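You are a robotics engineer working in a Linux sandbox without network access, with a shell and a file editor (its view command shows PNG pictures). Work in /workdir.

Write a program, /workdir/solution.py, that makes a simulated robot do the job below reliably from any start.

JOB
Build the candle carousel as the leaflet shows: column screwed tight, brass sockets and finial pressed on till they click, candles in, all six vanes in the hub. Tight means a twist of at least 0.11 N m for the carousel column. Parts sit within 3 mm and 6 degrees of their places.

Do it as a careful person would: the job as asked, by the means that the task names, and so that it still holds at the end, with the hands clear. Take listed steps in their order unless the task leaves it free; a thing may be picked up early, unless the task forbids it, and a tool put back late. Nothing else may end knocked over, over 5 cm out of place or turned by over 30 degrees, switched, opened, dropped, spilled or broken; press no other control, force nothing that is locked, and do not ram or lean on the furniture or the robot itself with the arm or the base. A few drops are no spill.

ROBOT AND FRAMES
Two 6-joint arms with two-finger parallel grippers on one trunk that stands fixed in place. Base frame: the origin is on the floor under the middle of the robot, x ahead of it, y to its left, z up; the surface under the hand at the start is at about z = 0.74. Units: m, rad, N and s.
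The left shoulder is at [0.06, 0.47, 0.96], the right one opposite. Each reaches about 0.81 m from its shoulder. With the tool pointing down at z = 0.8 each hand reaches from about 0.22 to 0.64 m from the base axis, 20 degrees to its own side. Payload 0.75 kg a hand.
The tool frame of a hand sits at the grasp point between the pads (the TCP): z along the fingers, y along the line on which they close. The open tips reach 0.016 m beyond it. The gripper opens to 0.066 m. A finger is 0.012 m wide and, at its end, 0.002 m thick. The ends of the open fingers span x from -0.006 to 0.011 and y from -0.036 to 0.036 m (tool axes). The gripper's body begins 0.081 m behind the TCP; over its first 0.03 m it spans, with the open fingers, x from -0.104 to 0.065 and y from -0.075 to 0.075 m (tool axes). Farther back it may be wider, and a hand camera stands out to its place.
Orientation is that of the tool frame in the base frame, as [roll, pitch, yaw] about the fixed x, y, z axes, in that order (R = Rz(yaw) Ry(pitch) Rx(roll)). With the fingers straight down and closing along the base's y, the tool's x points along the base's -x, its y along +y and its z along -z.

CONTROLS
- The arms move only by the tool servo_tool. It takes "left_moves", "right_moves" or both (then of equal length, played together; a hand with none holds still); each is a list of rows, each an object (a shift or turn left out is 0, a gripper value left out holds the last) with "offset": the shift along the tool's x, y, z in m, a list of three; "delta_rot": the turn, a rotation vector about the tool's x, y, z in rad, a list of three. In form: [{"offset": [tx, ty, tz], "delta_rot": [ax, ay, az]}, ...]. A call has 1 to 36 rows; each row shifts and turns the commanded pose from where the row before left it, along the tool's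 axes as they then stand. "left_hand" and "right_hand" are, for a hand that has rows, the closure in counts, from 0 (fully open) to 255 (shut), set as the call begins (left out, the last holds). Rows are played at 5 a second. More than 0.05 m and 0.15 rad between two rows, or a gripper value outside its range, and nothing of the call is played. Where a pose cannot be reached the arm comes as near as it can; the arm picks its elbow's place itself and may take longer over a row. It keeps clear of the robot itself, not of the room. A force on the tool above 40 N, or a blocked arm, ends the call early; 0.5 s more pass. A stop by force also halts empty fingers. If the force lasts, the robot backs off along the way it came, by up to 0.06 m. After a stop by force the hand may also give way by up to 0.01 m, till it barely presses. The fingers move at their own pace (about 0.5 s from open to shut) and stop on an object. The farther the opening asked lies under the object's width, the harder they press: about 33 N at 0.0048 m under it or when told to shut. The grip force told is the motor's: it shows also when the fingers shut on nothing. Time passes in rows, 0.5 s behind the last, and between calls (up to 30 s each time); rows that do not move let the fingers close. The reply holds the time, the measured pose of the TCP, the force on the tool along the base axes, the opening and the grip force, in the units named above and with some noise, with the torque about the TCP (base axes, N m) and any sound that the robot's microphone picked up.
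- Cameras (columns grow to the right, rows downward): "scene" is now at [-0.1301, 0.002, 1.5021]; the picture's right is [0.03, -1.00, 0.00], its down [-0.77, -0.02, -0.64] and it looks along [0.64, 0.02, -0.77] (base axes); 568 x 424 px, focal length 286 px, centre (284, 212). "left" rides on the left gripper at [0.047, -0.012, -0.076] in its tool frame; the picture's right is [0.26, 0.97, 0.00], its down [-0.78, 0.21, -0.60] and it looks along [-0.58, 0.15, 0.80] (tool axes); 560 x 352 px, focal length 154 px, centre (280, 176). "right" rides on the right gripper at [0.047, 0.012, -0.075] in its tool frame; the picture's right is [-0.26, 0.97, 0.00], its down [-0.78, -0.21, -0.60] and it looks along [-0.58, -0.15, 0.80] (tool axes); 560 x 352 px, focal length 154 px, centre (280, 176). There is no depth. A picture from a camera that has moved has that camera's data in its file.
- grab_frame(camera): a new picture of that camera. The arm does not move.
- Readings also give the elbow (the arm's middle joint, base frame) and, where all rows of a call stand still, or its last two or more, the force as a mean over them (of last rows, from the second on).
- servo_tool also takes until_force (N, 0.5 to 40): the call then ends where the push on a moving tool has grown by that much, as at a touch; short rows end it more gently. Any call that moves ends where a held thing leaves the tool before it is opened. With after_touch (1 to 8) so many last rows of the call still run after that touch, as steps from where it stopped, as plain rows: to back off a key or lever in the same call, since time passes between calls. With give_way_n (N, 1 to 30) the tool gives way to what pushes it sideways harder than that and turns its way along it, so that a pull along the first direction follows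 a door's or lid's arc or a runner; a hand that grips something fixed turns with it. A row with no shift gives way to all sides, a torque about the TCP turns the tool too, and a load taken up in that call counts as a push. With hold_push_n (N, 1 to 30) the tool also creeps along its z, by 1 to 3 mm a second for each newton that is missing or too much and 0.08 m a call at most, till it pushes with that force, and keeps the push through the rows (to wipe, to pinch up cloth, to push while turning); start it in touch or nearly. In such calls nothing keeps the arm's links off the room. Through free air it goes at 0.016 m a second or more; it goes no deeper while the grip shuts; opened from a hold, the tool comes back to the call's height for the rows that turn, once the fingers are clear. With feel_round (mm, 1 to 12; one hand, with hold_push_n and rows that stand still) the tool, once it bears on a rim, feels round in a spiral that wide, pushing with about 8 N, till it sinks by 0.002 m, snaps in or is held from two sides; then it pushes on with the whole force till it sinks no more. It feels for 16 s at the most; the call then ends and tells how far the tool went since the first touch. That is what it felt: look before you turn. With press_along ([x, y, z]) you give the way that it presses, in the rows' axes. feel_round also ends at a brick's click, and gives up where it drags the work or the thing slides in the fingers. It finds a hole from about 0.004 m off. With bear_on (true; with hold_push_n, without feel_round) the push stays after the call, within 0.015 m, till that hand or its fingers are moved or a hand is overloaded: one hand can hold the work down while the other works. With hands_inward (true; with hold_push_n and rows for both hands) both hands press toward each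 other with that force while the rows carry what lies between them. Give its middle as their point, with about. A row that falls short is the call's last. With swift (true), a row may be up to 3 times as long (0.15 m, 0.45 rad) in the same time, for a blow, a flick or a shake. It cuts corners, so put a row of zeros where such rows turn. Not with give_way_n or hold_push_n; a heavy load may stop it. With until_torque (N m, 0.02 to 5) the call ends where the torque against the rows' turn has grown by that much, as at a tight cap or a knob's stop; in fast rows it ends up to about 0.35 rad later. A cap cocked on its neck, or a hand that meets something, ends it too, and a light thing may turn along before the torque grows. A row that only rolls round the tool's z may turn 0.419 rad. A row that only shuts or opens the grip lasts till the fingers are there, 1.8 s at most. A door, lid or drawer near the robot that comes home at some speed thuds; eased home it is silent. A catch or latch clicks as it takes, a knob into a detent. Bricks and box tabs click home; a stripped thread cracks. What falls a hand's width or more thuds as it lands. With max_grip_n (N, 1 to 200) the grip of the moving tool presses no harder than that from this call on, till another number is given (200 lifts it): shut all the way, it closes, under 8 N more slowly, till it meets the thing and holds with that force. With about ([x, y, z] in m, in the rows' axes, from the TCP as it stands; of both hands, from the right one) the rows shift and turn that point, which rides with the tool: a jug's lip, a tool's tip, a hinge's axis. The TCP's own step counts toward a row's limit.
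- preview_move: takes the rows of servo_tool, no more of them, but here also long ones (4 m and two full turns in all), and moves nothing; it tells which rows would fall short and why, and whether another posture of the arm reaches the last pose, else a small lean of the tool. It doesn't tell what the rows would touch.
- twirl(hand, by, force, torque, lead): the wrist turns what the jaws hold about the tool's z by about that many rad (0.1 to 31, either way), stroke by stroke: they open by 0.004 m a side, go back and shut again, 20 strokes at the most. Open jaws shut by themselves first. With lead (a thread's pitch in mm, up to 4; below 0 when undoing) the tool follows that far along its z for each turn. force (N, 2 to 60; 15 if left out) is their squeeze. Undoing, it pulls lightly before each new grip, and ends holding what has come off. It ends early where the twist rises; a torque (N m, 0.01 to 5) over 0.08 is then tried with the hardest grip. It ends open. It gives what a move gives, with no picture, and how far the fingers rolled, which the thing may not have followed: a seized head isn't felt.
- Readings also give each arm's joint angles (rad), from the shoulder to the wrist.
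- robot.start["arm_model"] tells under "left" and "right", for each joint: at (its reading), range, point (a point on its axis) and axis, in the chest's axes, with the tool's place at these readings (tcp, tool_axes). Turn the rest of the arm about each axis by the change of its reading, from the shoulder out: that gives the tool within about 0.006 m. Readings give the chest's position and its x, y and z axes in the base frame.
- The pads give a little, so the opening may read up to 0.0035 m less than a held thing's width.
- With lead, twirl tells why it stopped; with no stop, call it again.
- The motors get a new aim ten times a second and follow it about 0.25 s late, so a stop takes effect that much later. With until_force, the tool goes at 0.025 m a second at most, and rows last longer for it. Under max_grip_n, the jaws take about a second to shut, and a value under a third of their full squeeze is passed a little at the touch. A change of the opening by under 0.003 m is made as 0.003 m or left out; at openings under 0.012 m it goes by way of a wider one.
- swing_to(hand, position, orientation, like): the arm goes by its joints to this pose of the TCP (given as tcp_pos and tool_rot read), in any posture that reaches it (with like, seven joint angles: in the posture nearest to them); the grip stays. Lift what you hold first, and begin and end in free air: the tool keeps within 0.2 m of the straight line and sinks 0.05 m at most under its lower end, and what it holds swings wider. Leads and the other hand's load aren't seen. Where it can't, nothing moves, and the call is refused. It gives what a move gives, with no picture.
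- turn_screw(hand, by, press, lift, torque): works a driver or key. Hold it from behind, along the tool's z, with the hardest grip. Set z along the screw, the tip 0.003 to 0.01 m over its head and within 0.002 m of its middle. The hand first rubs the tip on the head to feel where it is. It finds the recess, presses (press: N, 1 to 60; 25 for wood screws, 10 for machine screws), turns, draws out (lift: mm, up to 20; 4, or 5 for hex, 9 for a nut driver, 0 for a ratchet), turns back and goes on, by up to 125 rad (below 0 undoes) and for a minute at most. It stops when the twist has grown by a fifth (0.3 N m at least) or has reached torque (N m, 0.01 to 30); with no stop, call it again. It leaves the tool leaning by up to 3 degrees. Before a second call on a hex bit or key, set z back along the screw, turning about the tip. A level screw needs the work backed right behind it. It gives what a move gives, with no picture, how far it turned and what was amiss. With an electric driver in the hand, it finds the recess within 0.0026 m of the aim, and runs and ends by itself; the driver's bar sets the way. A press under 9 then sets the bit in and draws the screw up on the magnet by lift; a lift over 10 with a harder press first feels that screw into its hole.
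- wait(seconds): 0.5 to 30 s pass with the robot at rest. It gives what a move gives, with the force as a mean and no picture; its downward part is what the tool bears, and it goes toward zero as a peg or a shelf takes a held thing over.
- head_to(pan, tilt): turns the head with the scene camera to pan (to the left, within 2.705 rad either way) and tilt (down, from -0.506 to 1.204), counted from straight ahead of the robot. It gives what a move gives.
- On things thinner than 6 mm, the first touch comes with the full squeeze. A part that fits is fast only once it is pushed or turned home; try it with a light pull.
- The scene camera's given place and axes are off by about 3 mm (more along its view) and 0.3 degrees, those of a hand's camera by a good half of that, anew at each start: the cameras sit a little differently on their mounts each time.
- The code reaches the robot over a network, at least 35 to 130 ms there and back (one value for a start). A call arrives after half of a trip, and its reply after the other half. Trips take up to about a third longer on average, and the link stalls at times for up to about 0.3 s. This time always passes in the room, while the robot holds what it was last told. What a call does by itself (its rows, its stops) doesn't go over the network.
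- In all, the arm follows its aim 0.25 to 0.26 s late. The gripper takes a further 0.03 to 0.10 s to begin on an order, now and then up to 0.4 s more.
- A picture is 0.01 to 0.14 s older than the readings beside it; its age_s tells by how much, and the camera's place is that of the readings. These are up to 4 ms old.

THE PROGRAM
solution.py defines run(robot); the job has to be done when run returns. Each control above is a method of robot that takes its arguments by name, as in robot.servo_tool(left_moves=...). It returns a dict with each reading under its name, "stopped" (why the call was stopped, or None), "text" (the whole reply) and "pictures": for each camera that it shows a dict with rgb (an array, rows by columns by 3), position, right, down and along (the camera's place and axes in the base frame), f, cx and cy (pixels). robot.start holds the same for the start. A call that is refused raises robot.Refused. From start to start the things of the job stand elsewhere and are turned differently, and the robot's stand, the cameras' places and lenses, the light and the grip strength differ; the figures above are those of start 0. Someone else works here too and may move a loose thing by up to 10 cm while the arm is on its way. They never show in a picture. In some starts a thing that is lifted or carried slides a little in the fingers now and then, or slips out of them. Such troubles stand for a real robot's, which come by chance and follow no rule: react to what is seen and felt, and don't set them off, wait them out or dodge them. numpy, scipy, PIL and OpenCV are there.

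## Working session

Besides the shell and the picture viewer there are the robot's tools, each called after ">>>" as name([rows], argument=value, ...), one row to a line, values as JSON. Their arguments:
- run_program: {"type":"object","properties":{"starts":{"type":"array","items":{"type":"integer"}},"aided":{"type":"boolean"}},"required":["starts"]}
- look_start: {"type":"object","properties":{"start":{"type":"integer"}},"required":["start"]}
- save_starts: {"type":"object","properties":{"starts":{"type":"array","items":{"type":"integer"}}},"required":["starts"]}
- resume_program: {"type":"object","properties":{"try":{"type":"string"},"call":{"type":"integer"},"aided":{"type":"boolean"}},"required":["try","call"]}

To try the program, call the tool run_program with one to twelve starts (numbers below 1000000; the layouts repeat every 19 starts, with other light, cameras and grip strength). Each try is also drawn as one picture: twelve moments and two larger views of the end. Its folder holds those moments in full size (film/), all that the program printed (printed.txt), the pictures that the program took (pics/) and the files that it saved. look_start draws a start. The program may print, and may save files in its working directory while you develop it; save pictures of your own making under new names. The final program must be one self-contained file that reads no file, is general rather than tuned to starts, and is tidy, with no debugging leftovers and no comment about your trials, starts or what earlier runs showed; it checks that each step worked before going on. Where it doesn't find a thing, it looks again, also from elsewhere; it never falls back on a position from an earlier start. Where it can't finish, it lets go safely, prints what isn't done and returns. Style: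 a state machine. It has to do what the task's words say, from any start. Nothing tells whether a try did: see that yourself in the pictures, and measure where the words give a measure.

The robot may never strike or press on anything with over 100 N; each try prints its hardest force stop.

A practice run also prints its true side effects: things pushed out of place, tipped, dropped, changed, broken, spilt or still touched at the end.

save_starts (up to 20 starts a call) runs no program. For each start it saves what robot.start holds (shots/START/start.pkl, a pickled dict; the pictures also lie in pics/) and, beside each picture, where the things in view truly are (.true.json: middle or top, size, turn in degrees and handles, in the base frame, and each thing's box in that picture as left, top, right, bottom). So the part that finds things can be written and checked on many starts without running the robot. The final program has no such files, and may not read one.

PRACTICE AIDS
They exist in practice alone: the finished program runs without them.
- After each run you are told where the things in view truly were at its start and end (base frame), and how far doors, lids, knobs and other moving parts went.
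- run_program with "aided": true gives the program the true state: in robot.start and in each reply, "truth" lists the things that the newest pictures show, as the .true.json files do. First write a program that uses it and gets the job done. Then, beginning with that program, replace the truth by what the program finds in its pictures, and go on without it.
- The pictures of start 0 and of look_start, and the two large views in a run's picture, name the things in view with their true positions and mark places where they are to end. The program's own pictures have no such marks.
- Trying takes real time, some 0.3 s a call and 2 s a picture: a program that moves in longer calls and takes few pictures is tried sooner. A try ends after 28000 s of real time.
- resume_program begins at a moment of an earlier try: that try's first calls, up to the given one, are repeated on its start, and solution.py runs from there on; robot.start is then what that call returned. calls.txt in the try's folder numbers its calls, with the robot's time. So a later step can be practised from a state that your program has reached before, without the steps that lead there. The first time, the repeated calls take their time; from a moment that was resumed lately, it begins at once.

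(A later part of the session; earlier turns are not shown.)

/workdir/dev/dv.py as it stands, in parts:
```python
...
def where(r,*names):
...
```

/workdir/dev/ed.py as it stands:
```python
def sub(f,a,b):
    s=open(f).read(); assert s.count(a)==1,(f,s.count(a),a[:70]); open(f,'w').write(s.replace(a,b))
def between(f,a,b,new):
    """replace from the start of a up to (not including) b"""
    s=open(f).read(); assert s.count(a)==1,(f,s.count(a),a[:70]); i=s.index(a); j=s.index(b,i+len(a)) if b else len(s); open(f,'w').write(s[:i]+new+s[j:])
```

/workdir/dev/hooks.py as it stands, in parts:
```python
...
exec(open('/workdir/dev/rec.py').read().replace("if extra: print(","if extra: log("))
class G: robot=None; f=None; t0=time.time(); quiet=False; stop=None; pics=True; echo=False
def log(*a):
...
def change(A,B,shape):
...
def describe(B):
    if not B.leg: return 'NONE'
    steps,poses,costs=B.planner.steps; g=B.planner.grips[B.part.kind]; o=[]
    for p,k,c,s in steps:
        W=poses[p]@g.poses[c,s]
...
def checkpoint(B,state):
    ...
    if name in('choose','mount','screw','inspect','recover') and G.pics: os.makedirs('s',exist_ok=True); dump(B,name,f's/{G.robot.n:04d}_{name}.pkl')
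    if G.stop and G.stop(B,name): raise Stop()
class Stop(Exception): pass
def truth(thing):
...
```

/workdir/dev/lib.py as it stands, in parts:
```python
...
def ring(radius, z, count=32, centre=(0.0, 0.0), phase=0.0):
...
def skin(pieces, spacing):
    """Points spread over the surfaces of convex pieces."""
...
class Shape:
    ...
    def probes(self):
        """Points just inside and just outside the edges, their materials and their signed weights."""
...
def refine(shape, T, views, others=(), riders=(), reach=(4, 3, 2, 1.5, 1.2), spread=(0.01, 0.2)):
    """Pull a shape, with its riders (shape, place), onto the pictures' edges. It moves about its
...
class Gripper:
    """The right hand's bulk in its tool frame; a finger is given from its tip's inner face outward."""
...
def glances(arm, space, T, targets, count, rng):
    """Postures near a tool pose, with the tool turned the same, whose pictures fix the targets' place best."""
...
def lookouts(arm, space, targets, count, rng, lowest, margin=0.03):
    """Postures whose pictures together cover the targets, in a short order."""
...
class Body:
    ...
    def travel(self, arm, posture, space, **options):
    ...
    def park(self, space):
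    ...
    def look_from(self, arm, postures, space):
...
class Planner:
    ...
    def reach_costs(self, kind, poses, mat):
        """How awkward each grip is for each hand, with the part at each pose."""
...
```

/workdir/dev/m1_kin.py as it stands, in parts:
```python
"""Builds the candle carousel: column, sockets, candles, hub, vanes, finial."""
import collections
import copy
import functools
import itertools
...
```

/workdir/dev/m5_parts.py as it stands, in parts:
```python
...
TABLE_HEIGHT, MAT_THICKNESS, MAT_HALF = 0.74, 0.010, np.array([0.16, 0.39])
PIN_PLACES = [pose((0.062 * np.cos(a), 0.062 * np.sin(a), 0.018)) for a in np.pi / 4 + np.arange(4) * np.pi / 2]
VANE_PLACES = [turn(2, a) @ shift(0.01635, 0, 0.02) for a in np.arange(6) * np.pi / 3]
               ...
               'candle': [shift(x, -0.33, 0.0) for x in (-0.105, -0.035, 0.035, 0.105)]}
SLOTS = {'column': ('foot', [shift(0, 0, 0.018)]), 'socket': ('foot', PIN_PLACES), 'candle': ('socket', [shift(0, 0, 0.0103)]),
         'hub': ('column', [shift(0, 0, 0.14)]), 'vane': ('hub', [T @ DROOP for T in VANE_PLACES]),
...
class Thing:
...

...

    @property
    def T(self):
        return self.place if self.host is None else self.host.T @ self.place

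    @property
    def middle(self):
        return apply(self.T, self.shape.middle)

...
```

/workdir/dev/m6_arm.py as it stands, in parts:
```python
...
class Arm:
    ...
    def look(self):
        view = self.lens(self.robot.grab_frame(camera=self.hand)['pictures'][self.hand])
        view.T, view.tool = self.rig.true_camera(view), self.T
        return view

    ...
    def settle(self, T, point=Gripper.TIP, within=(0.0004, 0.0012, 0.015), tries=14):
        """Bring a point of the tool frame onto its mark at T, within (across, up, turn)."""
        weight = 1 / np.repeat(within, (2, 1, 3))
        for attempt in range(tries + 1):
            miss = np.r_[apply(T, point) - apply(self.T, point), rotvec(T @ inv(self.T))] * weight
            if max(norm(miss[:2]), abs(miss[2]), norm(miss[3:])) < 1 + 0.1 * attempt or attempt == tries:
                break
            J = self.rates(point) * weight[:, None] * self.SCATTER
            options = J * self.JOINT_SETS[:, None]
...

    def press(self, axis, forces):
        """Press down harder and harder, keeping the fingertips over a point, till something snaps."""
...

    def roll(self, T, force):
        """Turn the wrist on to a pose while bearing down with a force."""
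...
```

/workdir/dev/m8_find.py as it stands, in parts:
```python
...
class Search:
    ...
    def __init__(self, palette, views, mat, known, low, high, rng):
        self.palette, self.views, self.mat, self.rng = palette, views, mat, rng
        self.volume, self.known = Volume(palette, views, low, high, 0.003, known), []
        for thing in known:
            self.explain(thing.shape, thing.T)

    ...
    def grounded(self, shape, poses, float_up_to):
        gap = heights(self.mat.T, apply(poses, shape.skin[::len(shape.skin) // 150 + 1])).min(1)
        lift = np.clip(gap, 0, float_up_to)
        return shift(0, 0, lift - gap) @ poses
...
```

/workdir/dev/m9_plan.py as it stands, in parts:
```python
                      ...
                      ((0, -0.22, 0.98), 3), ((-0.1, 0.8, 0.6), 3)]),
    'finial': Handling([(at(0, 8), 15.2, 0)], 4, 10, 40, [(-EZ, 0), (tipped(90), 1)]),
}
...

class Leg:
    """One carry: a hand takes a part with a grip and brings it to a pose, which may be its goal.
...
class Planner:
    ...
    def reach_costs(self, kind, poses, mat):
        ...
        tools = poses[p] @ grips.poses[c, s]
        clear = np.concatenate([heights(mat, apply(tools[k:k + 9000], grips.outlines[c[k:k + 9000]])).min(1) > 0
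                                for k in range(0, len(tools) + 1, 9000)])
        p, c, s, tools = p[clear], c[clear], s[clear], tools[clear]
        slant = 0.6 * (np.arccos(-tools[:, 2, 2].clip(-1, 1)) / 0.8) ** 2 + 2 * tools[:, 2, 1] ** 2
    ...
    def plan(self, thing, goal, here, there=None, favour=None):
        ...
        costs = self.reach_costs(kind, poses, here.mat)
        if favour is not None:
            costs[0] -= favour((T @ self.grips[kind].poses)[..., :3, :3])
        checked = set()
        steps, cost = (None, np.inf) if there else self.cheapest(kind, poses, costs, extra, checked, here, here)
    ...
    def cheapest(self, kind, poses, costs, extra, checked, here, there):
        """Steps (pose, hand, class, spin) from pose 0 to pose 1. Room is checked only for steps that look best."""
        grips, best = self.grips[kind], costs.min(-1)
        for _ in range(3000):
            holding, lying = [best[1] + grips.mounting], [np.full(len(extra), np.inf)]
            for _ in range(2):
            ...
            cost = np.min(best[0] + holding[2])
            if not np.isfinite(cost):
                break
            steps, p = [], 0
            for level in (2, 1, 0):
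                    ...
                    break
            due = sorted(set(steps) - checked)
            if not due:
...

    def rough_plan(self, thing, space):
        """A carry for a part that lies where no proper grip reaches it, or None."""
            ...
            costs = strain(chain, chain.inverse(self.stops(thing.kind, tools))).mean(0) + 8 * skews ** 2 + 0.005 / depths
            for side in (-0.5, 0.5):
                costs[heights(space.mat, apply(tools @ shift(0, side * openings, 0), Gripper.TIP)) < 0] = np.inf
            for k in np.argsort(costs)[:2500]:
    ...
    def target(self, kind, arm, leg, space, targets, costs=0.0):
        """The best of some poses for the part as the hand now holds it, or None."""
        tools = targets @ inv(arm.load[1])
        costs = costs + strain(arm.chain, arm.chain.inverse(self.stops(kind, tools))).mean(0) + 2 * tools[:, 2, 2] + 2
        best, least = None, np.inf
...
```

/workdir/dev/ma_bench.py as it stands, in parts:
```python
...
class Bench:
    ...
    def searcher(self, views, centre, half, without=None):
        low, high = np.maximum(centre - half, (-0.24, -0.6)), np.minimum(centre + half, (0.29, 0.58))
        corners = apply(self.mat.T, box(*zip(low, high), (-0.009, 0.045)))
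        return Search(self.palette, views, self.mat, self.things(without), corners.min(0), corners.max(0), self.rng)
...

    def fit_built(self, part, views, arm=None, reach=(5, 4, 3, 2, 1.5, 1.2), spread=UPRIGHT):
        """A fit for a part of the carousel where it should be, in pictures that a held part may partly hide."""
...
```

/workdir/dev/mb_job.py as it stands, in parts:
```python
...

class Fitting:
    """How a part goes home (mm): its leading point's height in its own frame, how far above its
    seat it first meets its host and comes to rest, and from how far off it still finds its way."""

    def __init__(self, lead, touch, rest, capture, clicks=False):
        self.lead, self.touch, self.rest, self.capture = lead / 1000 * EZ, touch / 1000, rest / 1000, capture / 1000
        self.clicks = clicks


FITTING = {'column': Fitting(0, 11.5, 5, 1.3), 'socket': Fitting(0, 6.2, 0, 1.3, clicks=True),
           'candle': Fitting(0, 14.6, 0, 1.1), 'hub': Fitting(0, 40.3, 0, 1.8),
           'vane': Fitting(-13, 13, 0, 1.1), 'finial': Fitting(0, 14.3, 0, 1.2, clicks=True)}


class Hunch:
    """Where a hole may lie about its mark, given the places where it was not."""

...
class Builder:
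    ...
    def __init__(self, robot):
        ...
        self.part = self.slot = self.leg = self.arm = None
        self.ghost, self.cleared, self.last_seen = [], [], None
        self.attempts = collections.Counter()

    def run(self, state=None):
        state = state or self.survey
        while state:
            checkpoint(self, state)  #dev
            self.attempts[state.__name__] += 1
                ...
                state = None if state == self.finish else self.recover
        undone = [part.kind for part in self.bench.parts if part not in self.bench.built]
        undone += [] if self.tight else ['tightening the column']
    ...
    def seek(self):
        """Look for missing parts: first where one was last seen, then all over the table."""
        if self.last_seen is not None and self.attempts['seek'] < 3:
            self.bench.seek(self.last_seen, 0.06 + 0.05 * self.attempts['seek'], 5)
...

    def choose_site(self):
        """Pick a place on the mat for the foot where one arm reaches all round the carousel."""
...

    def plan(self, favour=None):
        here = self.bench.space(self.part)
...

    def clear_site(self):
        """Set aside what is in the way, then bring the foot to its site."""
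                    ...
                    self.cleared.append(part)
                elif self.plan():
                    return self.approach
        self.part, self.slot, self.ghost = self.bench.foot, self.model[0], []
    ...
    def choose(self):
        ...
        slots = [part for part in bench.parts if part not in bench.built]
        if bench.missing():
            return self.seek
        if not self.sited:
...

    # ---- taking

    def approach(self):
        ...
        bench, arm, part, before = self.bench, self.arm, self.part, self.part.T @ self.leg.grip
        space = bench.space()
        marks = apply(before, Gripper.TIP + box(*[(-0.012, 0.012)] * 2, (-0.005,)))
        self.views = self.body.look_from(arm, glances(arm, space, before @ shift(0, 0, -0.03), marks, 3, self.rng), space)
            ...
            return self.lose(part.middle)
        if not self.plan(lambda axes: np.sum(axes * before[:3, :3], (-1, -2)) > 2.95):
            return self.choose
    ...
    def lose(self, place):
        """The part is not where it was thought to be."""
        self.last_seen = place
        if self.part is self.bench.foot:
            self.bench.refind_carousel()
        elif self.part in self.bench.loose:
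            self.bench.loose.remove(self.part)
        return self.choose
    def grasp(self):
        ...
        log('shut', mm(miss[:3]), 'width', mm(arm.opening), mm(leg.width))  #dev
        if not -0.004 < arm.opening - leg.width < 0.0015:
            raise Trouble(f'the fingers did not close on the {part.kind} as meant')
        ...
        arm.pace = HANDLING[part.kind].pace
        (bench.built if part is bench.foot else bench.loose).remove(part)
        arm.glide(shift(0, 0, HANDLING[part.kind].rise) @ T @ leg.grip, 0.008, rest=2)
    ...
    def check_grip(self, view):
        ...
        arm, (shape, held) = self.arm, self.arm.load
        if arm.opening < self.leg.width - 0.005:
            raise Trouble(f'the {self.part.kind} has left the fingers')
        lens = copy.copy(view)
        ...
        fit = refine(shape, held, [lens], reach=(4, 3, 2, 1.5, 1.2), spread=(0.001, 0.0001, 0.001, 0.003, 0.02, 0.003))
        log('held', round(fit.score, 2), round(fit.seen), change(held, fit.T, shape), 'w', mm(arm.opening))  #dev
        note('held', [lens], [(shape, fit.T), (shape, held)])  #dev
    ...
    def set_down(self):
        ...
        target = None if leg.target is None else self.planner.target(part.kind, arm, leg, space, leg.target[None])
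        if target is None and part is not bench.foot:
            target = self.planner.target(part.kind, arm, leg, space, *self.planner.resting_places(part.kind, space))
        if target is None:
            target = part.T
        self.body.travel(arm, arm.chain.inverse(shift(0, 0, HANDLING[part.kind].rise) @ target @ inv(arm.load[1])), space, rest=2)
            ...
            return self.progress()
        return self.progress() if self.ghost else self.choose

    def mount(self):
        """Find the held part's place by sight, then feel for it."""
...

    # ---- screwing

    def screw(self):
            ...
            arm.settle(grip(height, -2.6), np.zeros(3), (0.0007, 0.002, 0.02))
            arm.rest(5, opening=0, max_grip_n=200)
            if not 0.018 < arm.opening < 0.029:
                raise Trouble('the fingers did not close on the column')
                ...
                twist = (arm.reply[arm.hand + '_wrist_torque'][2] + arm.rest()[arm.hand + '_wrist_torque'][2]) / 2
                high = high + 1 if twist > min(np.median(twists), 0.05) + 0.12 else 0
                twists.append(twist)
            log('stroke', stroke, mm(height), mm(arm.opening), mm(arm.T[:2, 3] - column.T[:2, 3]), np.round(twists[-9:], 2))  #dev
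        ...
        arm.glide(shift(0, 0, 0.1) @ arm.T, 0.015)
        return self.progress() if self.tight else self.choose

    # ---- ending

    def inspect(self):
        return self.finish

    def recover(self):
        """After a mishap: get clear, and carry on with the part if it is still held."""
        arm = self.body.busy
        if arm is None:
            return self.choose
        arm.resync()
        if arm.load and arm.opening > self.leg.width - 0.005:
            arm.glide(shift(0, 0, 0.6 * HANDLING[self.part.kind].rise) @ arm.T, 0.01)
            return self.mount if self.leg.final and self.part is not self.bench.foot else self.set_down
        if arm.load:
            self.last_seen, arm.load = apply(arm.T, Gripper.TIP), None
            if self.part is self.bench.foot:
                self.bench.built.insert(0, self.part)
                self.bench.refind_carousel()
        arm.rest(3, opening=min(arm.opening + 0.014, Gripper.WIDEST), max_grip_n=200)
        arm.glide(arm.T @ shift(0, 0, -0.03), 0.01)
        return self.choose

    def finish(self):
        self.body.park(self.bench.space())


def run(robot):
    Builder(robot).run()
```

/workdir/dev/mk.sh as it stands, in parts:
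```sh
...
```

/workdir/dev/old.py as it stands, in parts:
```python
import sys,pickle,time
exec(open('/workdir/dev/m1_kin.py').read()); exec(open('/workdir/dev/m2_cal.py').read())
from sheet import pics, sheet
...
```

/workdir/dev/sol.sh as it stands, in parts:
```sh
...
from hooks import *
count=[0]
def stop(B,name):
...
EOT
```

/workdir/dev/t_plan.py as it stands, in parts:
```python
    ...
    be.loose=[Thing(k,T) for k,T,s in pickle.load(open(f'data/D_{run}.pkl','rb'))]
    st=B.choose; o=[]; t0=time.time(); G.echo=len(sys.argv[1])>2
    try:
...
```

```bash
cd /workdir/dev; python3 - <<'EOF'
from ed import *
sub('m1_kin.py','import collections\n','import collections\nimport contextlib\n')
f='m6_arm.py'
sub(f,"""        view.T, view.tool = self.rig.true_camera(view), self.T
""","""        view.T, view.hiders = self.rig.true_camera(view), [(self.load[0], self.T @ self.load[1])] if self.load else []
""")
sub(f,"""    @property
    def seat(self):""","""    @property
    def empty(self):
        return self.opening < 0.004

    @property
    def seat(self):""")
sub(f,"""        weight = 1 / np.repeat(within, (2, 1, 3))
""","""        weight, play = 1 / np.repeat(within, (2, 1, 3)), self.play.copy()
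""")
sub(f,""" < 1 + 0.1 * attempt or attempt == tries:
                break
""",""" < 1 + 0.1 * attempt:
                break
            if attempt == tries or norm(self.force) > 20:
                self.play = play
                if norm(self.force) > 20:
                    raise Trouble('the hand has met something')
                break
""")
between(f,'    def press(self','    def roll(self','''    def press(self, axis, most):
        """Press down harder and harder, keeping the fingertips over a point: up to a force, or less after a click."""
        T = self.T
        for force in (5, 10, 15, 20, 24, 28, 31, 34, 37, 40):
            drift = apply(self.T, Gripper.TIP) - axis
            T = shift(*(-0.6 * drift[:2]), self.T[2, 3] - T[2, 3]) @ T
            self.bear(T, -force * EZ, rest=2)
            log('press', force, mm(apply(self.T, Gripper.TIP) - axis), self.force, mm(self.opening), deg(angle_between(self.T[:3, 2], -EZ)), self.heard)  #dev
            if max(norm(self.force), 0.76 * force) > (0.7 * most if self.heard else most):
                break
        self.nudge(np.zeros(6), rest=1)

''')
f='m8_find.py'
sub(f,"""        self.volume, self.known = Volume(palette, views, low, high, 0.003, known), []
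""","""        self.volume, self.known = Volume(palette, views, low, high, 0.003, known), []
        self.foot = next(thing.middle[:2] for thing in known if thing.kind == 'foot')
""")
sub(f,"""        gap = heights(self.mat.T, apply(poses, shape.skin[::len(shape.skin) // 150 + 1])).min(1)
""","""        points = apply(poses, shape.skin[::len(shape.skin) // 150 + 1])
        gap = np.min(heights(self.mat.T, points) - FOOT_HEIGHT * (norm(points[..., :2] - self.foot) < FOOT_RADIUS), 1)
""")
sub('m5_parts.py',"PIN_PLACES = [pose((0.062 * np.cos(a), 0.062 * np.sin(a), 0.018))","FOOT_HEIGHT, FOOT_RADIUS = 0.018, 0.081\nPIN_PLACES = [pose((0.062 * np.cos(a), 0.062 * np.sin(a), FOOT_HEIGHT))")
sub('m5_parts.py',"[shift(0, 0, 0.018)]","[shift(0, 0, FOOT_HEIGHT)]")
f='ma_bench.py'
sub(f,"(-0.009, 0.045)","(-0.009, 0.051)")
between(f,'    def fit_built(',None,'''    def fit_built(self, part, views, spin=0.0):
        """A fit for a part of the carousel about where it should be."""
        return refine(part.shape, part.T @ turn(2, spin), views, self.around(part), reach=(5, 4, 3, 2, 1.5, 1.2), spread=UPRIGHT)

    def turn_to_match(self, host, views):
        """Turn the foot or the hub, by steps that leave it looking the same, till what it carries is where it is seen."""
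        def score(place):
            host.place = place
            return sum(fit.score * min(fit.seen, 100) for fit in (self.fit_built(part, views) for part in riders))

        riders, order = [part for part in self.built if part.host is host and part.kind != 'column'], host.shape.order
        host.place = max(host.place @ turn(2, 2 * np.pi * np.arange(order if len(riders) < order else 1) / order), key=score)

    def refit_built(self, part, views):
        """Bring the carousel's pose up to date from close pictures of one of its parts; false if they do not show it."""
        self.foot.place = levelled(self.foot.T, self.mat.T[2, 3])
        spins = np.linspace(-0.45, 0.45, 7) if part.kind == 'hub' else [0]
        fit = max((self.fit_built(part, views, spin) for spin in spins), key=lambda fit: fit.score)
        log('built', part.kind, round(fit.score, 2), round(fit.seen), change(part.T, fit.T, part.shape), truth(Thing(part.kind, fit.T)))  #dev
        note('built', views, [(part.shape, fit.T)])  #dev
        if fit.score < 0.35:
            return False
        self.foot.place = shift(fit.T[:3, 3] - part.T[:3, 3]) @ self.foot.T
        if part.shape.order:
            part.place = part.place @ inv(part.T) @ alike(part.T, fit.T, 0)
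        if part is self.foot:  #dev
            log('pins', self.palette.agreement(views, apply(part.T, ring(62, 22, 8, phase=np.pi / 4) / 1000))[:, 4].round(2), deg(rotvec(inv(part.T) @ alike(turn_to_pins(self.palette, views, part.T), part.T, 4))[2]))  #dev
        if part.kind == 'hub':
            self.turn_to_match(part, views)
        return True

    def refind_carousel(self):
        """Look for the carousel anew, with the turn of its foot and its hub, and strike off what is not on it."""
        space, centre = self.space(), self.foot.middle
        arm = self.body.busy or min(self.body.arms.values(), key=lambda arm: norm(arm.chain.shoulder - centre))
        targets = np.vstack([centre + ring(0.1, 0, 8)] + [part.middle for part in self.built])
        views = self.body.look_from(arm, lookouts(arm, space, targets, 6, self.rng, centre[2] + 0.1, 0.028), space)
        self.find_foot(views)
        self.turn_to_match(self.foot, views)
        for part in self.built[:]:
            if part.shape.order > 1:
                self.refit_built(part, views)
            fit = self.fit_built(part, views)
            log('audit', part.kind, round(fit.score, 2), round(fit.seen), change(part.T, fit.T, part.shape), truth(part))  #dev
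            if part.host and (part.host not in self.built or fit.score < 0.2 and fit.seen > 30):
                self.built.remove(part)
        note('audit', views, [(part.shape, part.T) for part in self.built])  #dev
''')
f='m9_plan.py'
sub(f,"def rough_plan(self, thing, space):","def rough_plan(self, thing, space, favour=None):")
sub(f,"""            for side in (-0.5, 0.5):
""","""            costs -= 2 * turned_like(tools, favour)
            for side in (-0.5, 0.5):
""")
sub(f,"""        if favour is not None:
            costs[0] -= favour((T @ self.grips[kind].poses)[..., :3, :3])
""","""        costs[0] -= turned_like(T @ self.grips[kind].poses, favour)
""")
sub(f,"class Leg:",'''def turned_like(poses, T):
    return T is not None and np.sum(poses[..., :3, :3] * T[:3, :3], (-1, -2)) > 2.95


class Leg:''')
f='mb_job.py'
between(f,'class Fitting:','class Hunch:','''class Fitting:
    """How a part goes home (mm): its leading point's height in its own frame, how far above its
    seat it first meets its host and comes to rest, and from how far off it still finds its way.
    A part that clicks has a ledge, at this height, for the fingertips to press on."""

    def __init__(self, lead, touch, rest, capture, ledge=0):
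        self.lead, self.touch, self.rest, self.capture = lead / 1000 * EZ, touch / 1000, rest / 1000, capture / 1000
        self.ledge, self.clicks = ledge / 1000, ledge > 0


FITTING = {'column': Fitting(0, 11.5, 5, 1.3), 'socket': Fitting(0, 6.2, 0, 1.3, ledge=10.3),
           'candle': Fitting(0, 14.6, 0, 1.1), 'hub': Fitting(0, 40.3, 0, 1.8),
           'vane': Fitting(-13, 13, 0, 1.1), 'finial': Fitting(0, 10.3, 0, 1.2, ledge=21)}


''')
sub(f,"""        self.ghost, self.cleared, self.last_seen = [], [], None
        self.attempts = collections.Counter()
""","""        self.ghost, self.cleared, self.views = [], [], []
        self.last_seen, self.searches, self.attempts = None, 0, collections.Counter()
""")
between(f,"        while state:\n","        undone = [","""        for step in itertools.count():
            checkpoint(self, state)  #dev
            self.attempts[state.__name__] += 1
            if self.attempts[state.__name__] > 18 or step > 900:
                state = self.finish
            try:
                state = state()
            except (Trouble, self.body.robot.Refused) as trouble:
                print(f'{state.__name__}: {trouble}')
                log('TROUBLE', trouble)  #dev
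                state = None if state == self.finish else self.recover
            if state is None:
                break
""")
between(f,"        if self.last_seen is not None and","    def choose_site(","""        self.searches += 1
        if self.last_seen is not None and self.searches < 3:
            self.bench.seek(self.last_seen, 0.06 + 0.06 * self.searches, 5)
        else:
            self.bench.seek(self.bench.mat.T[:3, 3], 1.0, 12)
        return self.finish if self.bench.missing() and self.searches > 5 else self.choose

""")
between(f,"    def plan(self, favour=None):","    def clear_site(",'''    def room_to_be(self):
        """The room around the part in hand, with the carousel as it will stand when its turn comes."""
        return Space(self.body.gripper, self.bench.mat, self.bench.things(self.part) + self.ghost)

    def plan(self, favour=None, rough=False):
        here = self.bench.space(self.part)
        self.leg = self.planner.plan(self.part, self.slot.T, here, self.room_to_be() if self.ghost else None, favour)
        if rough and self.leg is None:
            self.leg = self.planner.rough_plan(self.part, here, favour)
        if self.leg:
            self.arm = self.body.arms[self.leg.hand]
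        log('plan', self.part.kind, 'aside' if self.ghost else '', describe(self))  #dev
        return self.leg is not None

    def in_the_way(self, part):
        """Sets up the moving of a part if the carousel would cover it or keep the hand from it."""
        self.part, self.slot = part, next(slot for slot in self.model if slot.kind == part.kind)
        self.ghost = self.model[:self.model.index(self.slot)]
        distance = norm((apply(part.T, part.shape.skin) - self.model[0].T[:3, 3])[:, :2]).min()
        if distance < 0.1 or distance > 0.3:
            return distance < 0.1
        spaces = [Space(self.body.gripper, self.bench.mat, self.bench.fixtures + ghost) for ghost in (self.ghost, [])]
        with_it = self.planner.plan(part, self.slot.T, spaces[0])
        without = with_it and with_it.cost > 3 and self.planner.plan(part, self.slot.T, spaces[1])
        return not with_it or bool(without) and with_it.cost > without.cost + 3

''')
sub(f,"                elif self.plan():\n","                elif self.plan(rough=True):\n")
between(f,"        if bench.missing():\n            return self.seek","    # ---- taking","""        parts = [part for part in bench.loose if slots and part.kind == slots[0].kind]
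        self.tight &= bench.parts[1] in bench.built
        if bench.missing() and (self.searches < 3 or not parts):
            return self.seek
        if not self.sited:
            return self.clear_site if self.model else self.choose_site
        if not self.tight and bench.parts[1] in bench.built:
            return self.screw
        if not slots:
            return self.inspect
        near = min((arm.chain.shoulder for arm in self.body.arms.values()), key=lambda p: norm(p - bench.foot.middle))
        slots = sorted((slot for slot in slots if slot.kind == slots[0].kind), key=lambda slot: -norm(slot.middle - near))
        parts.sort(key=lambda part: (part is not self.part) * norm(part.middle - bench.foot.middle))
        self.ghost = []
        for rough, self.slot, self.part in itertools.product((False, True), slots[:2], parts):
            if self.plan(rough=rough):
                return self.approach
        raise Trouble(f'no way to take a {self.slot.kind}')

""")
sub(f,"if not self.plan(lambda axes: np.sum(axes * before[:3, :3], (-1, -2)) > 2.95):","if not self.plan(before, rough=part is not bench.foot):")
sub(f,"""        self.last_seen = place
        if self.part is self.bench.foot:
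            self.bench.refind_carousel()
""","""        self.last_seen, self.searches = place, 0
        if self.part is self.bench.foot:
            self.bench.built[:1] = [self.part]
            self.bench.refind_carousel()
""")
between(f,"        if not -0.004 < arm.opening","        (bench.built if part is bench.foot else bench.loose).remove","""        if arm.empty or not (leg.rough or -0.004 < arm.opening - leg.width < 0.0015):
            raise Trouble(f'the fingers did not close on the {part.kind} as meant')
        x, _, z = apply(held @ leg.grip, Gripper.TIP)
        arm.load = part.shape, shift(x, 0, z) @ turn(1, rotvec(held @ leg.grip)[1]) @ shift(-Gripper.TIP) @ planned
        arm.pace, arm.heard = HANDLING[part.kind].pace, ''
""")
sub(f,"        if arm.opening < self.leg.width - 0.005:\n            raise","        if arm.empty:\n            raise")
sub(f,"'w', mm(arm.opening))  #dev","'w', mm(arm.opening), truth(Thing(self.part.kind, arm.T @ fit.T)))  #dev")
sub(f,"        space = bench.space()\n        target = None if leg.target","        space = bench.space()\n        target = None if leg.target")
between(f,"        if target is None and part is not bench.foot:","        if target is None:\n            target = part.T","""        if target is None and part is not bench.foot:
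            target = self.planner.spot(part, arm, leg, self.room_to_be())
""")
sub(f,"return self.progress() if self.ghost else self.choose","return self.progress() if self.ghost and not leg.rough else self.choose")
between(f,"    def mount(self):","    # ---- screwing",'''    def aim(self, space):
        """The pose in which the held part is to be mounted: in its slot, else in another free one. None if there is none."""
        bench, order = self.bench, self.slot.shape.order or 48
        for self.slot in [self.slot] + [slot for slot in bench.parts if slot.kind == self.slot.kind and slot not in bench.built]:
            goal = self.planner.target(self.slot.kind, self.arm, self.leg, space, self.slot.T @ turn(2, 2 * np.pi * np.arange(order) / order))
            if goal is not None and self.slot.host in bench.built:
                return goal
        return None

    def mount(self):
        """Find the held part's place by sight, then feel for it."""
        bench, arm, fitting = self.bench, self.arm, FITTING[self.slot.kind]
        space, rise = bench.space(), shift(0, 0, HANDLING[self.slot.kind].rise)
        goal = self.aim(space)
        if goal is None or self.attempts['mount'] % 4 == 0:
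            self.leg.target = None
            return self.set_down
        marks = apply(goal, fitting.lead + fitting.touch * EZ + ring(0.009, 0, 6))
        views = self.body.look_from(arm, glances(arm, space, rise @ goal @ inv(arm.load[1]), marks, 3, self.rng), space)
        if not views:
            raise Trouble('no room to look at its place')
        self.check_grip(views[-1])
        if not bench.refit_built(self.slot.host, views):
            bench.refind_carousel()
            return self.mount
        if norm(apply(goal, self.slot.shape.middle) - self.slot.middle) > 0.012:
            return self.mount
        goal = alike(self.slot.T, goal, self.slot.shape.order)
        self.body.travel(arm, arm.chain.inverse(rise @ goal @ inv(arm.load[1])), bench.space())
        lever = norm(apply(arm.load[1], fitting.lead) - Gripper.TIP)
        hunch = Hunch(fitting.capture, np.cross(arm.T[:3, 1], EZ)[:2] * (0.0005 + 0.012 * lever))
        arm.ease(shift(0, 0, fitting.touch + 0.006) @ goal @ inv(arm.load[1]))
        mark = apply(goal, fitting.lead)
        for _ in range(5):
            tool, point, aim = goal @ inv(arm.load[1]), apply(arm.load[1], fitting.lead), np.r_[hunch.best(), fitting.touch]
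            way = arm.rates(point)[:3, 1]
            arm.settle(shift(aim + 0.0025 * way / way[2]) @ tool, point)
            reached = arm.sink(point, mark[2] + fitting.touch - 0.0045) - mark
            log('peck', mm(aim[:2]), mm(reached), 'tool', mm(reached * [1, 1, 0] @ tool[:3, :3]))  #dev
            if (self.press_home if self.slot.kind == 'socket' else self.slide_home)(shift(*reached[:2], 0) @ goal, reached[2]):
                return self.release
            hunch.rule_out(reached[:2])
            arm.glide(shift(*reached[:2], fitting.touch + 0.004) @ goal @ inv(arm.load[1]), 0.006, rest=1)
        arm.glide(rise @ goal @ inv(arm.load[1]), 0.01)
        return self.mount

    def slide_home(self, goal, height):
        """Take a part that has come down to this height on to its seat; false if it has not found its way."""
        arm, fitting = self.arm, FITTING[self.slot.kind]
        tool, point, seat = goal @ inv(arm.load[1]), apply(arm.load[1], fitting.lead), apply(goal, fitting.lead)[2]
        if height > fitting.touch - 0.003:
            return False
        while height > fitting.rest + 0.007:
            level = max(height - 0.008, fitting.rest + 0.004)
            arm.settle(shift(0, 0, level) @ tool, point, (0.001, 0.002, 0.03), tries=2)
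            height = apply(arm.T, point)[2] - seat
            log('slide', mm(level), mm(apply(arm.T, point) - apply(tool, point)), arm.force)  #dev
            if height > level + 0.005:
                break
        height = arm.sink(point, seat + fitting.rest - 0.001)[2] - seat
        log('sunk', mm(height), arm.force)  #dev
        return fitting.clicks or height < fitting.touch - 0.005

    def press_home(self, goal, _):
        """Let the fingertips slide down on to a socket's flange, and press; false if it stays on top of its pin."""
        arm, (shape, held), ledge = self.arm, self.arm.load, FITTING['socket'].ledge * EZ
        arm.rest(2, max_grip_n=6)
        arm.press(apply(goal @ inv(held), Gripper.TIP) * [1, 1, 0] + apply(goal, ledge) * EZ, 30)
        if arm.heard or apply(arm.T, Gripper.TIP)[2] < apply(goal, ledge)[2] + 0.0025:
            return True
        arm.rest(4, max_grip_n=200)
        arm.load = shape, shift((Gripper.TIP - apply(held, ledge)) * EZ) @ held
        return False

    def release(self):
        slot = self.slot
        self.bench.built.append(slot)
        T = self.let_go()
        if slot.kind == 'hub':
            slot.place = alike(slot.place, inv(slot.host.T) @ T, 0)
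        self.back_off()
        return self.check

    def check(self):
        """See that the part stays in its place with the fingers off."""
        bench, arm, slot, fitting = self.bench, self.arm, self.slot, FITTING[self.slot.kind]
        space = bench.space()
        views = self.body.look_from(arm, glances(arm, space, arm.T, apply(slot.T, slot.shape.probes[0][::6]), 2, self.rng), space)
        views = views or [arm.look()]
        if slot.kind in ('hub', 'vane'):
            bench.refit_built(slot if slot.kind == 'hub' else slot.host, views)
        expected = shift(0, 0, fitting.rest) @ slot.T
        fit = max((refine(slot.shape, shift(0, 0, height) @ expected, views, bench.around(slot), reach=(4, 3, 2, 1.5, 1.2), spread=(0.003, 0.06))
                   for height in np.arange(0, fitting.touch - fitting.rest, 0.004)), key=lambda fit: fit.score - 5 * fit.T[2, 3])
        log('check', slot.kind, round(fit.score, 2), round(fit.seen), change(expected, fit.T, slot.shape), arm.heard, truth(slot))  #dev
        note('check', views, [(slot.shape, fit.T)])  #dev
        self.part, off = Thing(slot.kind, fit.T), fit.T[:3, 3] - expected[:3, 3]
        if arm.heard and fitting.clicks:
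            return self.progress()
        if fit.score > 0.3 and norm(off[:2]) < 0.004:
            if not fitting.clicks and off[2] < 0.0022:
                return self.progress()
            if self.attempts['check'] % 3:
                return self.reseat
        bench.built.remove(slot)
        bench.refind_carousel()
        if fit.score > 0.45:
            bench.loose.append(self.part)
        self.last_seen, self.searches = slot.middle, 0
        return self.choose

    def reseat(self):
        """Press home a part that sits high or askew in its place."""
        arm, slot, leg, fitting = self.arm, self.slot, self.leg, FITTING[self.slot.kind]
        order, lean = slot.shape.order or 48, unit(self.part.T[:3, 2] * [1, 1, 0])
        poses = shift(self.part.T[:3, 3] - slot.T[:3, 3]) @ slot.T @ turn(2, 2 * np.pi * np.arange(order) / order)
        T = self.planner.target(slot.kind, arm, leg, self.bench.space(slot), poses, -0.3 * abs((poses @ leg.grip)[:, :3, 1] @ lean))
        if T is None:
            raise Trouble(f'no room to press the {slot.kind}')
        tool, opening = T @ leg.grip, leg.opening
        if slot.kind == 'finial':
            tool, opening = shift(0, 0, T[2, 3] + fitting.ledge + 0.003 - apply(tool, Gripper.TIP)[2]) @ tool, 0.009
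        self.body.travel(arm, arm.chain.inverse(tool @ shift(0, 0, -Planner.BACK)), self.bench.space(), opening=opening)
        arm.ease(tool @ shift(0, 0, -0.02), tool @ shift(0, 0, -0.008))
        arm.settle(tool, within=(0.0006, 0.001, 0.02))
        if slot.kind != 'finial':
            arm.rest(8, opening=0, max_grip_n=6)
        log('reseat', mm(arm.opening), abs(tool[:3, 1] @ lean), truth(slot))  #dev
        arm.press(apply(tool, Gripper.TIP), 30 if fitting.clicks else 7)
        arm.rest(4, opening=leg.opening, max_grip_n=200)
        self.back_off()
        return self.check

''')
sub('m9_plan.py',"        tools = targets @ inv(arm.load[1])\n","        tools = targets @ (inv(arm.load[1]) if arm.load else leg.grip)\n")
sub(f,"arm.rest(5, opening=0, max_grip_n=200)\n            if not 0.018","arm.rest(6, opening=0, max_grip_n=24 if stroke < 6 else 200)\n            if not 0.018")
sub(f,"""                high = high + 1 if twist > min(np.median(twists), 0.05) + 0.12 else 0
""","""                rise = twist - min(np.median(twists), 0.05)
                high = 3 if rise > 0.22 else high + 1 if rise > 0.13 else 0
""")
sub(f,"""        return self.progress() if self.tight else self.choose
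""","""        bench.refind_carousel()
        return self.progress() if self.tight else self.choose
""")
between(f,"    def inspect(self):","def run(robot):",'''    def inspect(self):
        """See that everything is still on the carousel."""
        self.bench.refind_carousel()
        self.last_seen, self.searches = self.bench.foot.middle, 0
        return self.choose if self.bench.missing() else self.finish

    def recover(self):
        """After a mishap: get clear, and carry on with the part if it is still held."""
        arm = self.body.busy
        if arm is None or self.model is None and not self.bench.loose:
            return self.choose if self.bench.loose else self.survey
        arm.resync()
        if arm.load:
            arm.rest(5, opening=0)
            if arm.heard:
                return self.release
            if not arm.empty:
                with contextlib.suppress(Trouble):
                    arm.glide(shift(0, 0, 0.6 * HANDLING[self.part.kind].rise) @ arm.T, 0.01)
                arm.rest(2, max_grip_n=HANDLING[self.part.kind].squeeze)
                return self.mount if self.leg.final and self.part is not self.bench.foot else self.set_down
        dropped, arm.load = arm.load, None
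        arm.rest(3, opening=min(max(arm.opening, self.leg.width if dropped else 0) + 0.012, Gripper.WIDEST), max_grip_n=200)
        with contextlib.suppress(Trouble):
            arm.glide(arm.T @ shift(0, 0, -0.03), 0.01)
        return self.lose(apply(arm.T, Gripper.TIP)) if dropped else self.choose

    def finish(self):
        """Put down what is still held, and take the hand out of the way."""
        if self.arm and self.arm.load:
            self.leg.target = None
            self.set_down()
        self.body.park(self.bench.space())


''')
f='hooks.py'
sub(f,"    if not B.leg: return 'NONE'\n","    if not B.leg: return 'NONE'\n    if B.leg.rough: L=B.leg; W=B.part.T@L.grip; return f\"ROUGH {L.hand} {L.cost:.1f} @{mm(apply(inv(B.bench.mat.T),B.part.middle)[:2])} open {mm(L.opening)} lean {deg(angle_between(W[:3,2],-EZ))} y {L.grip[:3,1].round(2)}\"\n")
sub(f,"""    return f"TRUE d{mm(np.array(t['centre'])-thing.middle)} tilt {t['tilt']}\"""","""    return f"TRUE d{mm(np.array(t['centre'])-thing.middle)} tilt {t['tilt']}/{deg(angle_between(thing.T[:3,2],EZ)):.0f}"+(f" yaw {t['yaw']:.0f}/{deg(np.arctan2(thing.T[1,0],thing.T[0,0])):.0f}" if thing.shape.order else '')""")
f='t_plan.py'
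sub(f,"B.cleared=[];","B.cleared=[]; B.searches=9;")
sub(f,"        if st==B.approach:\n","""        if st==B.screw: B.tight=True; st=B.choose
        elif st==B.approach and B.leg.rough:
            p=B.part; o.append(f"{p.kind[:2]}~{B.leg.hand[0].upper()}{B.leg.cost:.1f}"); p.place=B.planner.spot(p,B.arm,B.leg,B.room_to_be()); st=B.choose
        elif st==B.approach:
""")
sub(f,"    st=B.choose; o=[]","    for a in b.arms.values(): a.load=None\n    st=B.choose; o=[]")
EOF
grep -n "view.tool\|\.tool\b" m*_*.py; ./mk.sh; (python3 t_plan.py 0 2 > /tmp/p0.txt 2>&1 &  python3 t_plan.py 1 2 > /tmp/p1.txt 2>&1; wait); cat /tmp/p0.txt /tmp/p1.txt
```

```text
start0 51s [-75.  20.] 0.49 28 hu^L va^L fi^L2.9 foL coR so>R soL so>R soL so>R soL so>R soL ca>R caL caR ca>R caL caR huL vaL vaL vaL vaL vaL vaL fi>L1.7 fiL
start2 60s [ -35. -170.] 0.5 28 hu^R so^R foR co>R coL soR soR soR so>R soR caR caR caR caR huR va>L1.7 vaR va>L vaR va>L vaR vaL1.5 va>L vaR va>L vaR fi>R1.9 fiR
start4 43s [-75.  20.] 0.49 29 so^L foL coL1.8 so>L soL soL so>R soL so>R soL caL ca>R caL ca>R caL caR hu>R huL vaL vaL vaL vaL va~L2.0 vaL va~L2.0 vaL fi~L9.4 fi>L1.7 fiL
start7 69s [ -85. -170.] 0.49 33 co^L so~R4.4 fi~R1.8 so^R foL coL soR so>L soR soR so>R soR caR caR caR caR huR va>L vaR va>L vaR va>L vaR va>L vaR va>L vaR va~L2.6 va>L vaR fi>R fi>L fiR
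start9 92s [  25. -130.] 0.49 28 fi~R4.9 foR coR soR soR so>R soR soR caR caR caR caR huR va>L vaR va>L vaR va>L vaR va>L vaR va>L vaR va>L vaR fi~R2.0 fi>R3.0 fiR
start12 46s [ -45. -190.] 0.5 32 so^R so^R fi^R foR co>R coL soR soR so>R so>L soR so>R soR caR caR caR caR huR va>L vaR va>L vaR va>L2.0 vaR2.1 va>L vaR va>L vaR va~L1.9 va>L vaR fiR
start18 31s [-35.  20.] 0.51 26 va~L2.3 foL coL soL so>R soL so>R soL so>R soL caR caR ca>R caL caR huR vaL vaL va>L1.7 vaL2.2 vaL vaL va>L1.9 vaL2.0 fi>R fiL
start1 58s [ -85. -160.] 0.41 26 va~R2.5 foR coR2.5 soR soR soR so>R soR caR caR caR caR huR vaR va>L vaR va>L vaR va>L vaR va>L vaR va>L vaR fi>L2.4 fiR
start3 45s [ -55. -170.] 0.5 28 so^R foR coR1.7 so>R soR soR so>R soR soR caR caR caR caR huR va>L vaR va>L vaR va>L vaR va>L vaR va>L vaR va>L vaR fi>R2.2 fiR
start5 39s [ -85. -190.] 0.47 29 hu^R co^R foR coR so>R soR soR so>L soR so>R soR caR caR caR caR huR va>L vaR va>L vaR va>L vaR vaL va>L vaR va>L1.8 vaR fi>L fiR
start8 27s [-55.  10.] 0.5 24 foL coR so>L soL so>R1.7 soL so>R soL so>R soL caR caL ca>R caL caR huL vaL vaL vaL vaL vaL vaL fi>R fiL
start10 104s [ -85. -190.] 0.47 27 so^R fi~R2.0 fi~R2.1 foL coR2.3 soR soR soR so>R soR caR caR caR caR huR va>L vaR va>L vaR vaL vaL2.0 vaL va>L vaR fi>R fi>R fiR
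start13 131s [-45.  20.] 0.5 31 co^R so^L fi~L1.7 foL coL so>R soL soL so>R soL so>R soL caR ca>R caL ca>R caL caR hu>R huL vaL vaL vaL vaL va>L2.1 vaL2.3 va~L2.2 vaL fi~L1.9 fi>L1.7 fiL
```

```bash
cd /workdir/dev; cat > t_a.py <<'EOF'
from t_hard import *
for run in ('027_start10','026_start9','027_start13','026_start7'):
    B,S=setup(run); be=B.bench; P=B.planner; mat=be.mat; p=[p for p in be.loose if p.kind=='finial'][0]; g=P.grips['finial']
    T=p.T@turn(2,np.arctan2(p.T[2,1],p.T[2,0])); c=P.reach_costs(p.kind,T[None],mat.T)[0]
    print(run,mm(apply(inv(mat.T),p.middle)),deg(angle_between(p.T[:3,2],EZ)),deg(np.arctan2(p.T[1,2],p.T[0,2])),[round(norm((p.middle-ch.shoulder)[:2]),2) for ch in P.chains],[(k,cl,s,round(c[k,cl,s],1)) for k,cl,s in np.argwhere(np.isfinite(c)).tolist()])
sp=be.space(p); places,extra=P.resting_places('finial',sp); c=P.reach_costs('finial',places,mat.T); up=places[:,2,2]>.9
print(len(places),up.sum()); print([round(float(deg(angle_between(G[0,:3,2],-EZ)))) for G in g.poses]); print(np.isfinite(c[up]).any(-1).sum((0,1))); print(np.isfinite(c[~up]).any(-1).sum((0,1)))
EOF
python3 t_a.py | sed 's/np.float[0-9]*//g'
```

```text
027_start10 [  45.6 -112.8    8.5] 90.0 -0.9 [(0.66), (0.61)] [(0, 18, 12, (0.6)), (0, 19, 12, (0.6)), (1, 12, 13, (0.2)), (1, 13, 13, (0.3)), (1, 14, 12, (0.1)), (1, 15, 12, (0.2)), (1, 16, 12, (0.3)), (1, 17, 12, (0.3)), (1, 18, 12, (0.6)), (1, 19, 12, (0.6)), (1, 20, 12, (1.1))]
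026_start9 [ -59.9 -406.2   -3. ] 90.0 -169.2 [(1.0), (0.33)] []
027_start13 [-190.    53.5   -1.3] 90.0 -40.7 [(0.37), (0.71)] [(0, 8, 12, (0.3)), (0, 10, 12, (0.1)), (0, 12, 11, (0.2)), (0, 12, 12, (0.0)), (0, 12, 13, (0.2)), (0, 13, 11, (0.4)), (0, 13, 13, (0.3)), (0, 14, 12, (0.8))]
026_start7 [-107.1 -158.     8. ] 90.1 -162.7 [(0.69), (0.48)] [(1, 5, 12, (1.5)), (1, 6, 12, (0.8)), (1, 7, 12, (0.9)), (1, 8, 12, (0.8)), (1, 9, 12, (0.7)), (1, 10, 12, (0.2)), (1, 11, 12, (0.1)), (1, 12, 12, (0.1)), (1, 13, 12, (0.0)), (1, 14, 12, (0.2)), (1, 15, 12, (0.1))]
700 354
[0, 0, 15, 15, 30, 30, 45, 45, 60, 60, 75, 75, 90, 90, 105, 105, 120, 120, 135, 135, 150, 150, 165, 165, 180, 180]
[296 296 350 351 375 377 402 402 406   0   0   0   0   0   0   0   0   0   0   0   0   0   0   0   0   0]
[  0   0   0   0   0 144 201 190 220 214 248 251 261 259 243 242 207 212 181 187 137   0   0   0   0   0]
```

```bash
cd /workdir/dev; cat > t_a.py <<'EOF'
from t_hard import *
B,S=setup('027_start10'); be=B.bench; P=B.planner; mat=be.mat; p=[p for p in be.loose if p.kind=='finial'][0]; G.echo=True
B.model=None; B.ghost=[]; B.choose_site()
for a in B.body.arms.values(): a.load=None
oc=P.crowding; cnt=collections.Counter()
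def cr(*a):
    r=oc(*a); cnt[(round(a[3][2,3],1),bool(np.isfinite(r)))]+=1; return r
P.crowding=cr
for i in range(6):
    t0=time.time(); w=B.in_the_way(p); print('in the way',w,dict(cnt),round(time.time()-t0,1)); cnt.clear()
    B.plan(rough=True); print(dict(cnt)); cnt.clear()
    B.leg=P.rough_plan(p,be.space(p)); p.place=P.spot(p,B.body.arms[B.leg.hand],B.leg,B.room_to_be())
EOF
python3 t_a.py | sed 's/np.float[0-9]*//g'
```

```text
0 site [-85. -190.  0.] [(0.658), (0.466)]
in the way True {((0.8), False): 11} 1.3
0 plan finial aside ROUGH right 2.1 @[45.6 -112.8] open 34.0 lean 8.7 y [-0.7  0.71 -0.04]
{((0.8), True): 1272, ((1.0), True): 46, ((0.8), False): 3321}
in the way False {((0.8), False): 3198, ((0.8), True): 6089, ((1.0), True): 48} 24.3
0 plan finial aside ROUGH right 1.9 @[95.3 -214.1] open 36.5 lean 3.2 y [-0.61 0.8  0. ]
{((0.8), True): 536, ((1.0), True): 46, ((0.8), False): 657}
in the way False {((0.8), True): 5786, ((0.8), False): 3061, ((1.0), True): 48} 24.2
0 plan finial aside ROUGH right 1.8 @[64.6 -262.6] open 35.3 lean 0.2 y [0.63 -0.77 0.01]
{((0.8), True): 1209, ((1.0), True): 46, ((0.8), False): 3189}
in the way False {((0.8), False): 3346, ((0.8), True): 5298, ((1.0), True): 48} 22.2
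0 plan finial aside ROUGH right 1.8 @[86.3 -253.6] open 36.4 lean 0.8 y [-0.64 0.77 -0.03]
{((0.8), True): 954, ((1.0), True): 46, ((0.8), False): 3072}
in the way False {((0.8), True): 5673, ((0.8), False): 3198, ((1.0), True): 48} 23.3
0 plan finial aside ROUGH right 1.7 @[65. -262.] open 36.2 lean 2.0 y [-0.64 0.77 -0.05]
{((0.8), True): 715, ((1.0), True): 46, ((0.8), False): 3114}
in the way False {((0.8), True): 5793, ((0.8), False): 3330, ((1.0), True): 48} 23.1
0 plan finial aside ROUGH right 1.7 @[75.2 -255.4] open 32.5 lean 0.4 y [-0.63 0.78 -0.01]
{((0.8), True): 741, ((1.0), True): 46, ((0.8), False): 3061}
```

```bash
cd /workdir/dev; python3 - <<'EOF'
from ed import *
f='m9_plan.py'
sub(f,"""        grips, best = self.grips[kind], costs.min(-1)
        for _ in range(3000):
""","""        grips, best, found = self.grips[kind], costs.min(-1), (None, np.inf)
        for attempt in range(3000):
""")
sub(f,"""            if not np.isfinite(cost):
                break
            steps, p""","""            if cost + 0.01 * attempt >= found[1]:
                break
            steps, p""")
between(f,"            due = sorted(set(steps) - checked)","    def rough_plan","""            for p, k, c, s in sorted(set(steps) - checked):
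                if np.isfinite(cost):
                    checked.add((p, k, c, s))
                    more = self.crowding(kind, there if p else here, self.chains[k], poses[p] @ grips.poses[c, s],
                                         grips.widths[c], grips.openings[c])
                    costs[p, k, c, s] += more
                    cost, best[p, k, c] = cost + more, costs[p, k, c].min()
            if cost < found[1]:
                found = steps, cost
        return found

""")
sub(f,"""        clear = np.concatenate([heights(mat, apply(tools[k:k + 9000], grips.outlines[c[k:k + 9000]])).min(1) > 0
                                for k in range(0, len(tools) + 1, 9000)])
""","""        margins = np.where(grips.outlines[0, :, 2] > 0, -0.0005, 0.005)
        clear = np.concatenate([np.all(heights(mat, apply(tools[k:k + 9000], grips.outlines[c[k:k + 9000]])) > margins, 1)
                                for k in range(0, len(tools) + 1, 9000)])
""")
sub(f,"'finial': Handling([(at(0, 8), 15.2, 0)]","'finial': Handling([(at(0, 9.5), 15.2, 0)]")
EOF
./mk.sh; (python3 t_plan.py 0 2 > /tmp/p0.txt 2>&1 &  python3 t_plan.py 1 2 > /tmp/p1.txt 2>&1; wait); cat /tmp/p0.txt /tmp/p1.txt
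```

```text
start0 28s [-75.  20.] 0.49 28 hu^L va^L fi^L2.4 foL coR so>R soL so>R soL so>R soL so>R soL ca>R caL caR ca>R caL caR huL vaL vaL vaL vaL vaL vaL fi>L1.5 fiL
start2 34s [ -35. -170.] 0.5 28 hu^R so^R foR co>R coL soR soR soR so>R soR caR caR caR caR huR va>L1.7 vaR va>L vaR va>L vaR vaL1.5 va>L1.6 vaR va>L vaR fi>R fiR
start4 27s [-75.  20.] 0.49 29 so^L foL coL1.8 so>L soL soL so>R soL so>R soL caR ca>R caL ca>R caL caR hu>R huL vaL vaL vaL vaL va~L2.0 vaL va~L2.0 vaL fi~L10.3 fi>L fiL
start7 46s [ -85. -170.] 0.49 34 co^L so~R4.4 fi~R1.8 so^R foL coL soR so>L soR soR so>R soR caR caR caR caR huR va>L vaR va>L vaR va>L vaR va>L vaR va>L vaR va~L2.6 va>L vaR fi~R2.1 fi>R2.0 fi>L fiR
start9 20s [  25. -130.] 0.49 27 fi~R4.9 foR coR soR soR so>R soR soR caR caR caR caR huR va>L vaR va>L vaR va>L vaR va>L vaR va>L vaR va>L vaR fi>L fiR
start12 37s [ -45. -190.] 0.5 32 so^R so^R fi^R foR co>R coL soR soR so>R so>L soR so>R soR caR caR caR caR huR va>L vaR va>L vaR va>L2.0 vaR2.1 va>L vaR va>L vaR va~L1.9 va>L vaR fiR
start18 20s [-35.  20.] 0.51 26 va~L2.3 foL coL soL so>R soL so>R soL so>R soL caR caR ca>R caL caR huR vaL vaL va>L1.9 vaL2.2 vaL vaL va>L2.2 vaL2.6 fi>R fiL
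start1 34s [ -85. -160.] 0.41 26 va~R2.5 foR coR2.5 soR soR soR so>R soR caR caR caR caR huR vaR va>L vaR va>L vaR va>L vaR va>L vaR va>L vaR fi>L2.4 fiR
start3 22s [ -55. -170.] 0.5 28 so^R foR coR1.7 so>R soR soR so>R soR soR caR caR caR caR huR va>L vaR va>L vaR va>L vaR va>L vaR va>L vaR va>L vaR fi>R1.8 fiR
start5 26s [ -85. -190.] 0.47 29 hu^R co^R foR coR so>R soR soR so>L soR so>R soR caR caR caR caR huR va>L vaR va>L vaR va>L vaR vaL va>L vaR va>L1.8 vaR fi>L fiR
start8 19s [-55.  10.] 0.5 24 foL coR so>L soL so>R1.7 soL so>R soL so>R soL caR caL ca>R caL caR huL vaL vaL vaL vaL vaL vaL fi>R fiL
start10 42s [ -85. -190.] 0.47 26 so^R fi~R2.0 fi~R2.1 foL coR2.3 soR soR soR so>R soR caR caR caR caR huR va>L vaR va>L vaR vaL vaL2.0 vaL va>L vaR fi>R fiR
start13 35s [-45.  20.] 0.5 30 co^R so^L fi^L3.5 foL coL so>L soL soL so>R soL so>R soL caR ca>R caL ca>R caL caR hu>R huL vaL vaL vaL vaL va>L1.9 vaL2.1 va~L2.2 vaL fi>L fiL
```

```bash
cd /workdir/dev; python3 - <<'EOF'
from ed import *
sub('hooks.py',"    if G.stop and G.stop(B,name)","""    if name=='choose' and B.sited and int(os.getcwd().split('start')[-1].split('/')[0] if 'start' in os.getcwd() else -1) in G.skip:
        be=B.bench; be.parts=[p for p in be.parts if p.kind not in('socket','candle')]
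    if G.stop and G.stop(B,name)""")
sub('hooks.py',"echo=False","echo=False; skip=()")
sub('sol.sh',"count=[0]","count=[0]; G.skip=[$SKIP]")
EOF
SKIP=23,26,28,31 ./sol.sh - 6 "G.robot.n>1400"; python3 -m pyflakes lib.py 2>/dev/null | grep -v "undefined name '\(log\|note\|mm\|deg\|change\|truth\|describe\|checkpoint\)'"; cat ../solution.py
```

```text
import sys; sys.path.insert(0,'/workdir/dev')
from hooks import *
count=[0]; G.skip=[23,26,28,31]
def stop(B,name):
    count[0]+=name in('recover','seek')
    return count[0]>6 or (G.robot.n>1400)
def run(robot): start(robot,None,stop)
```

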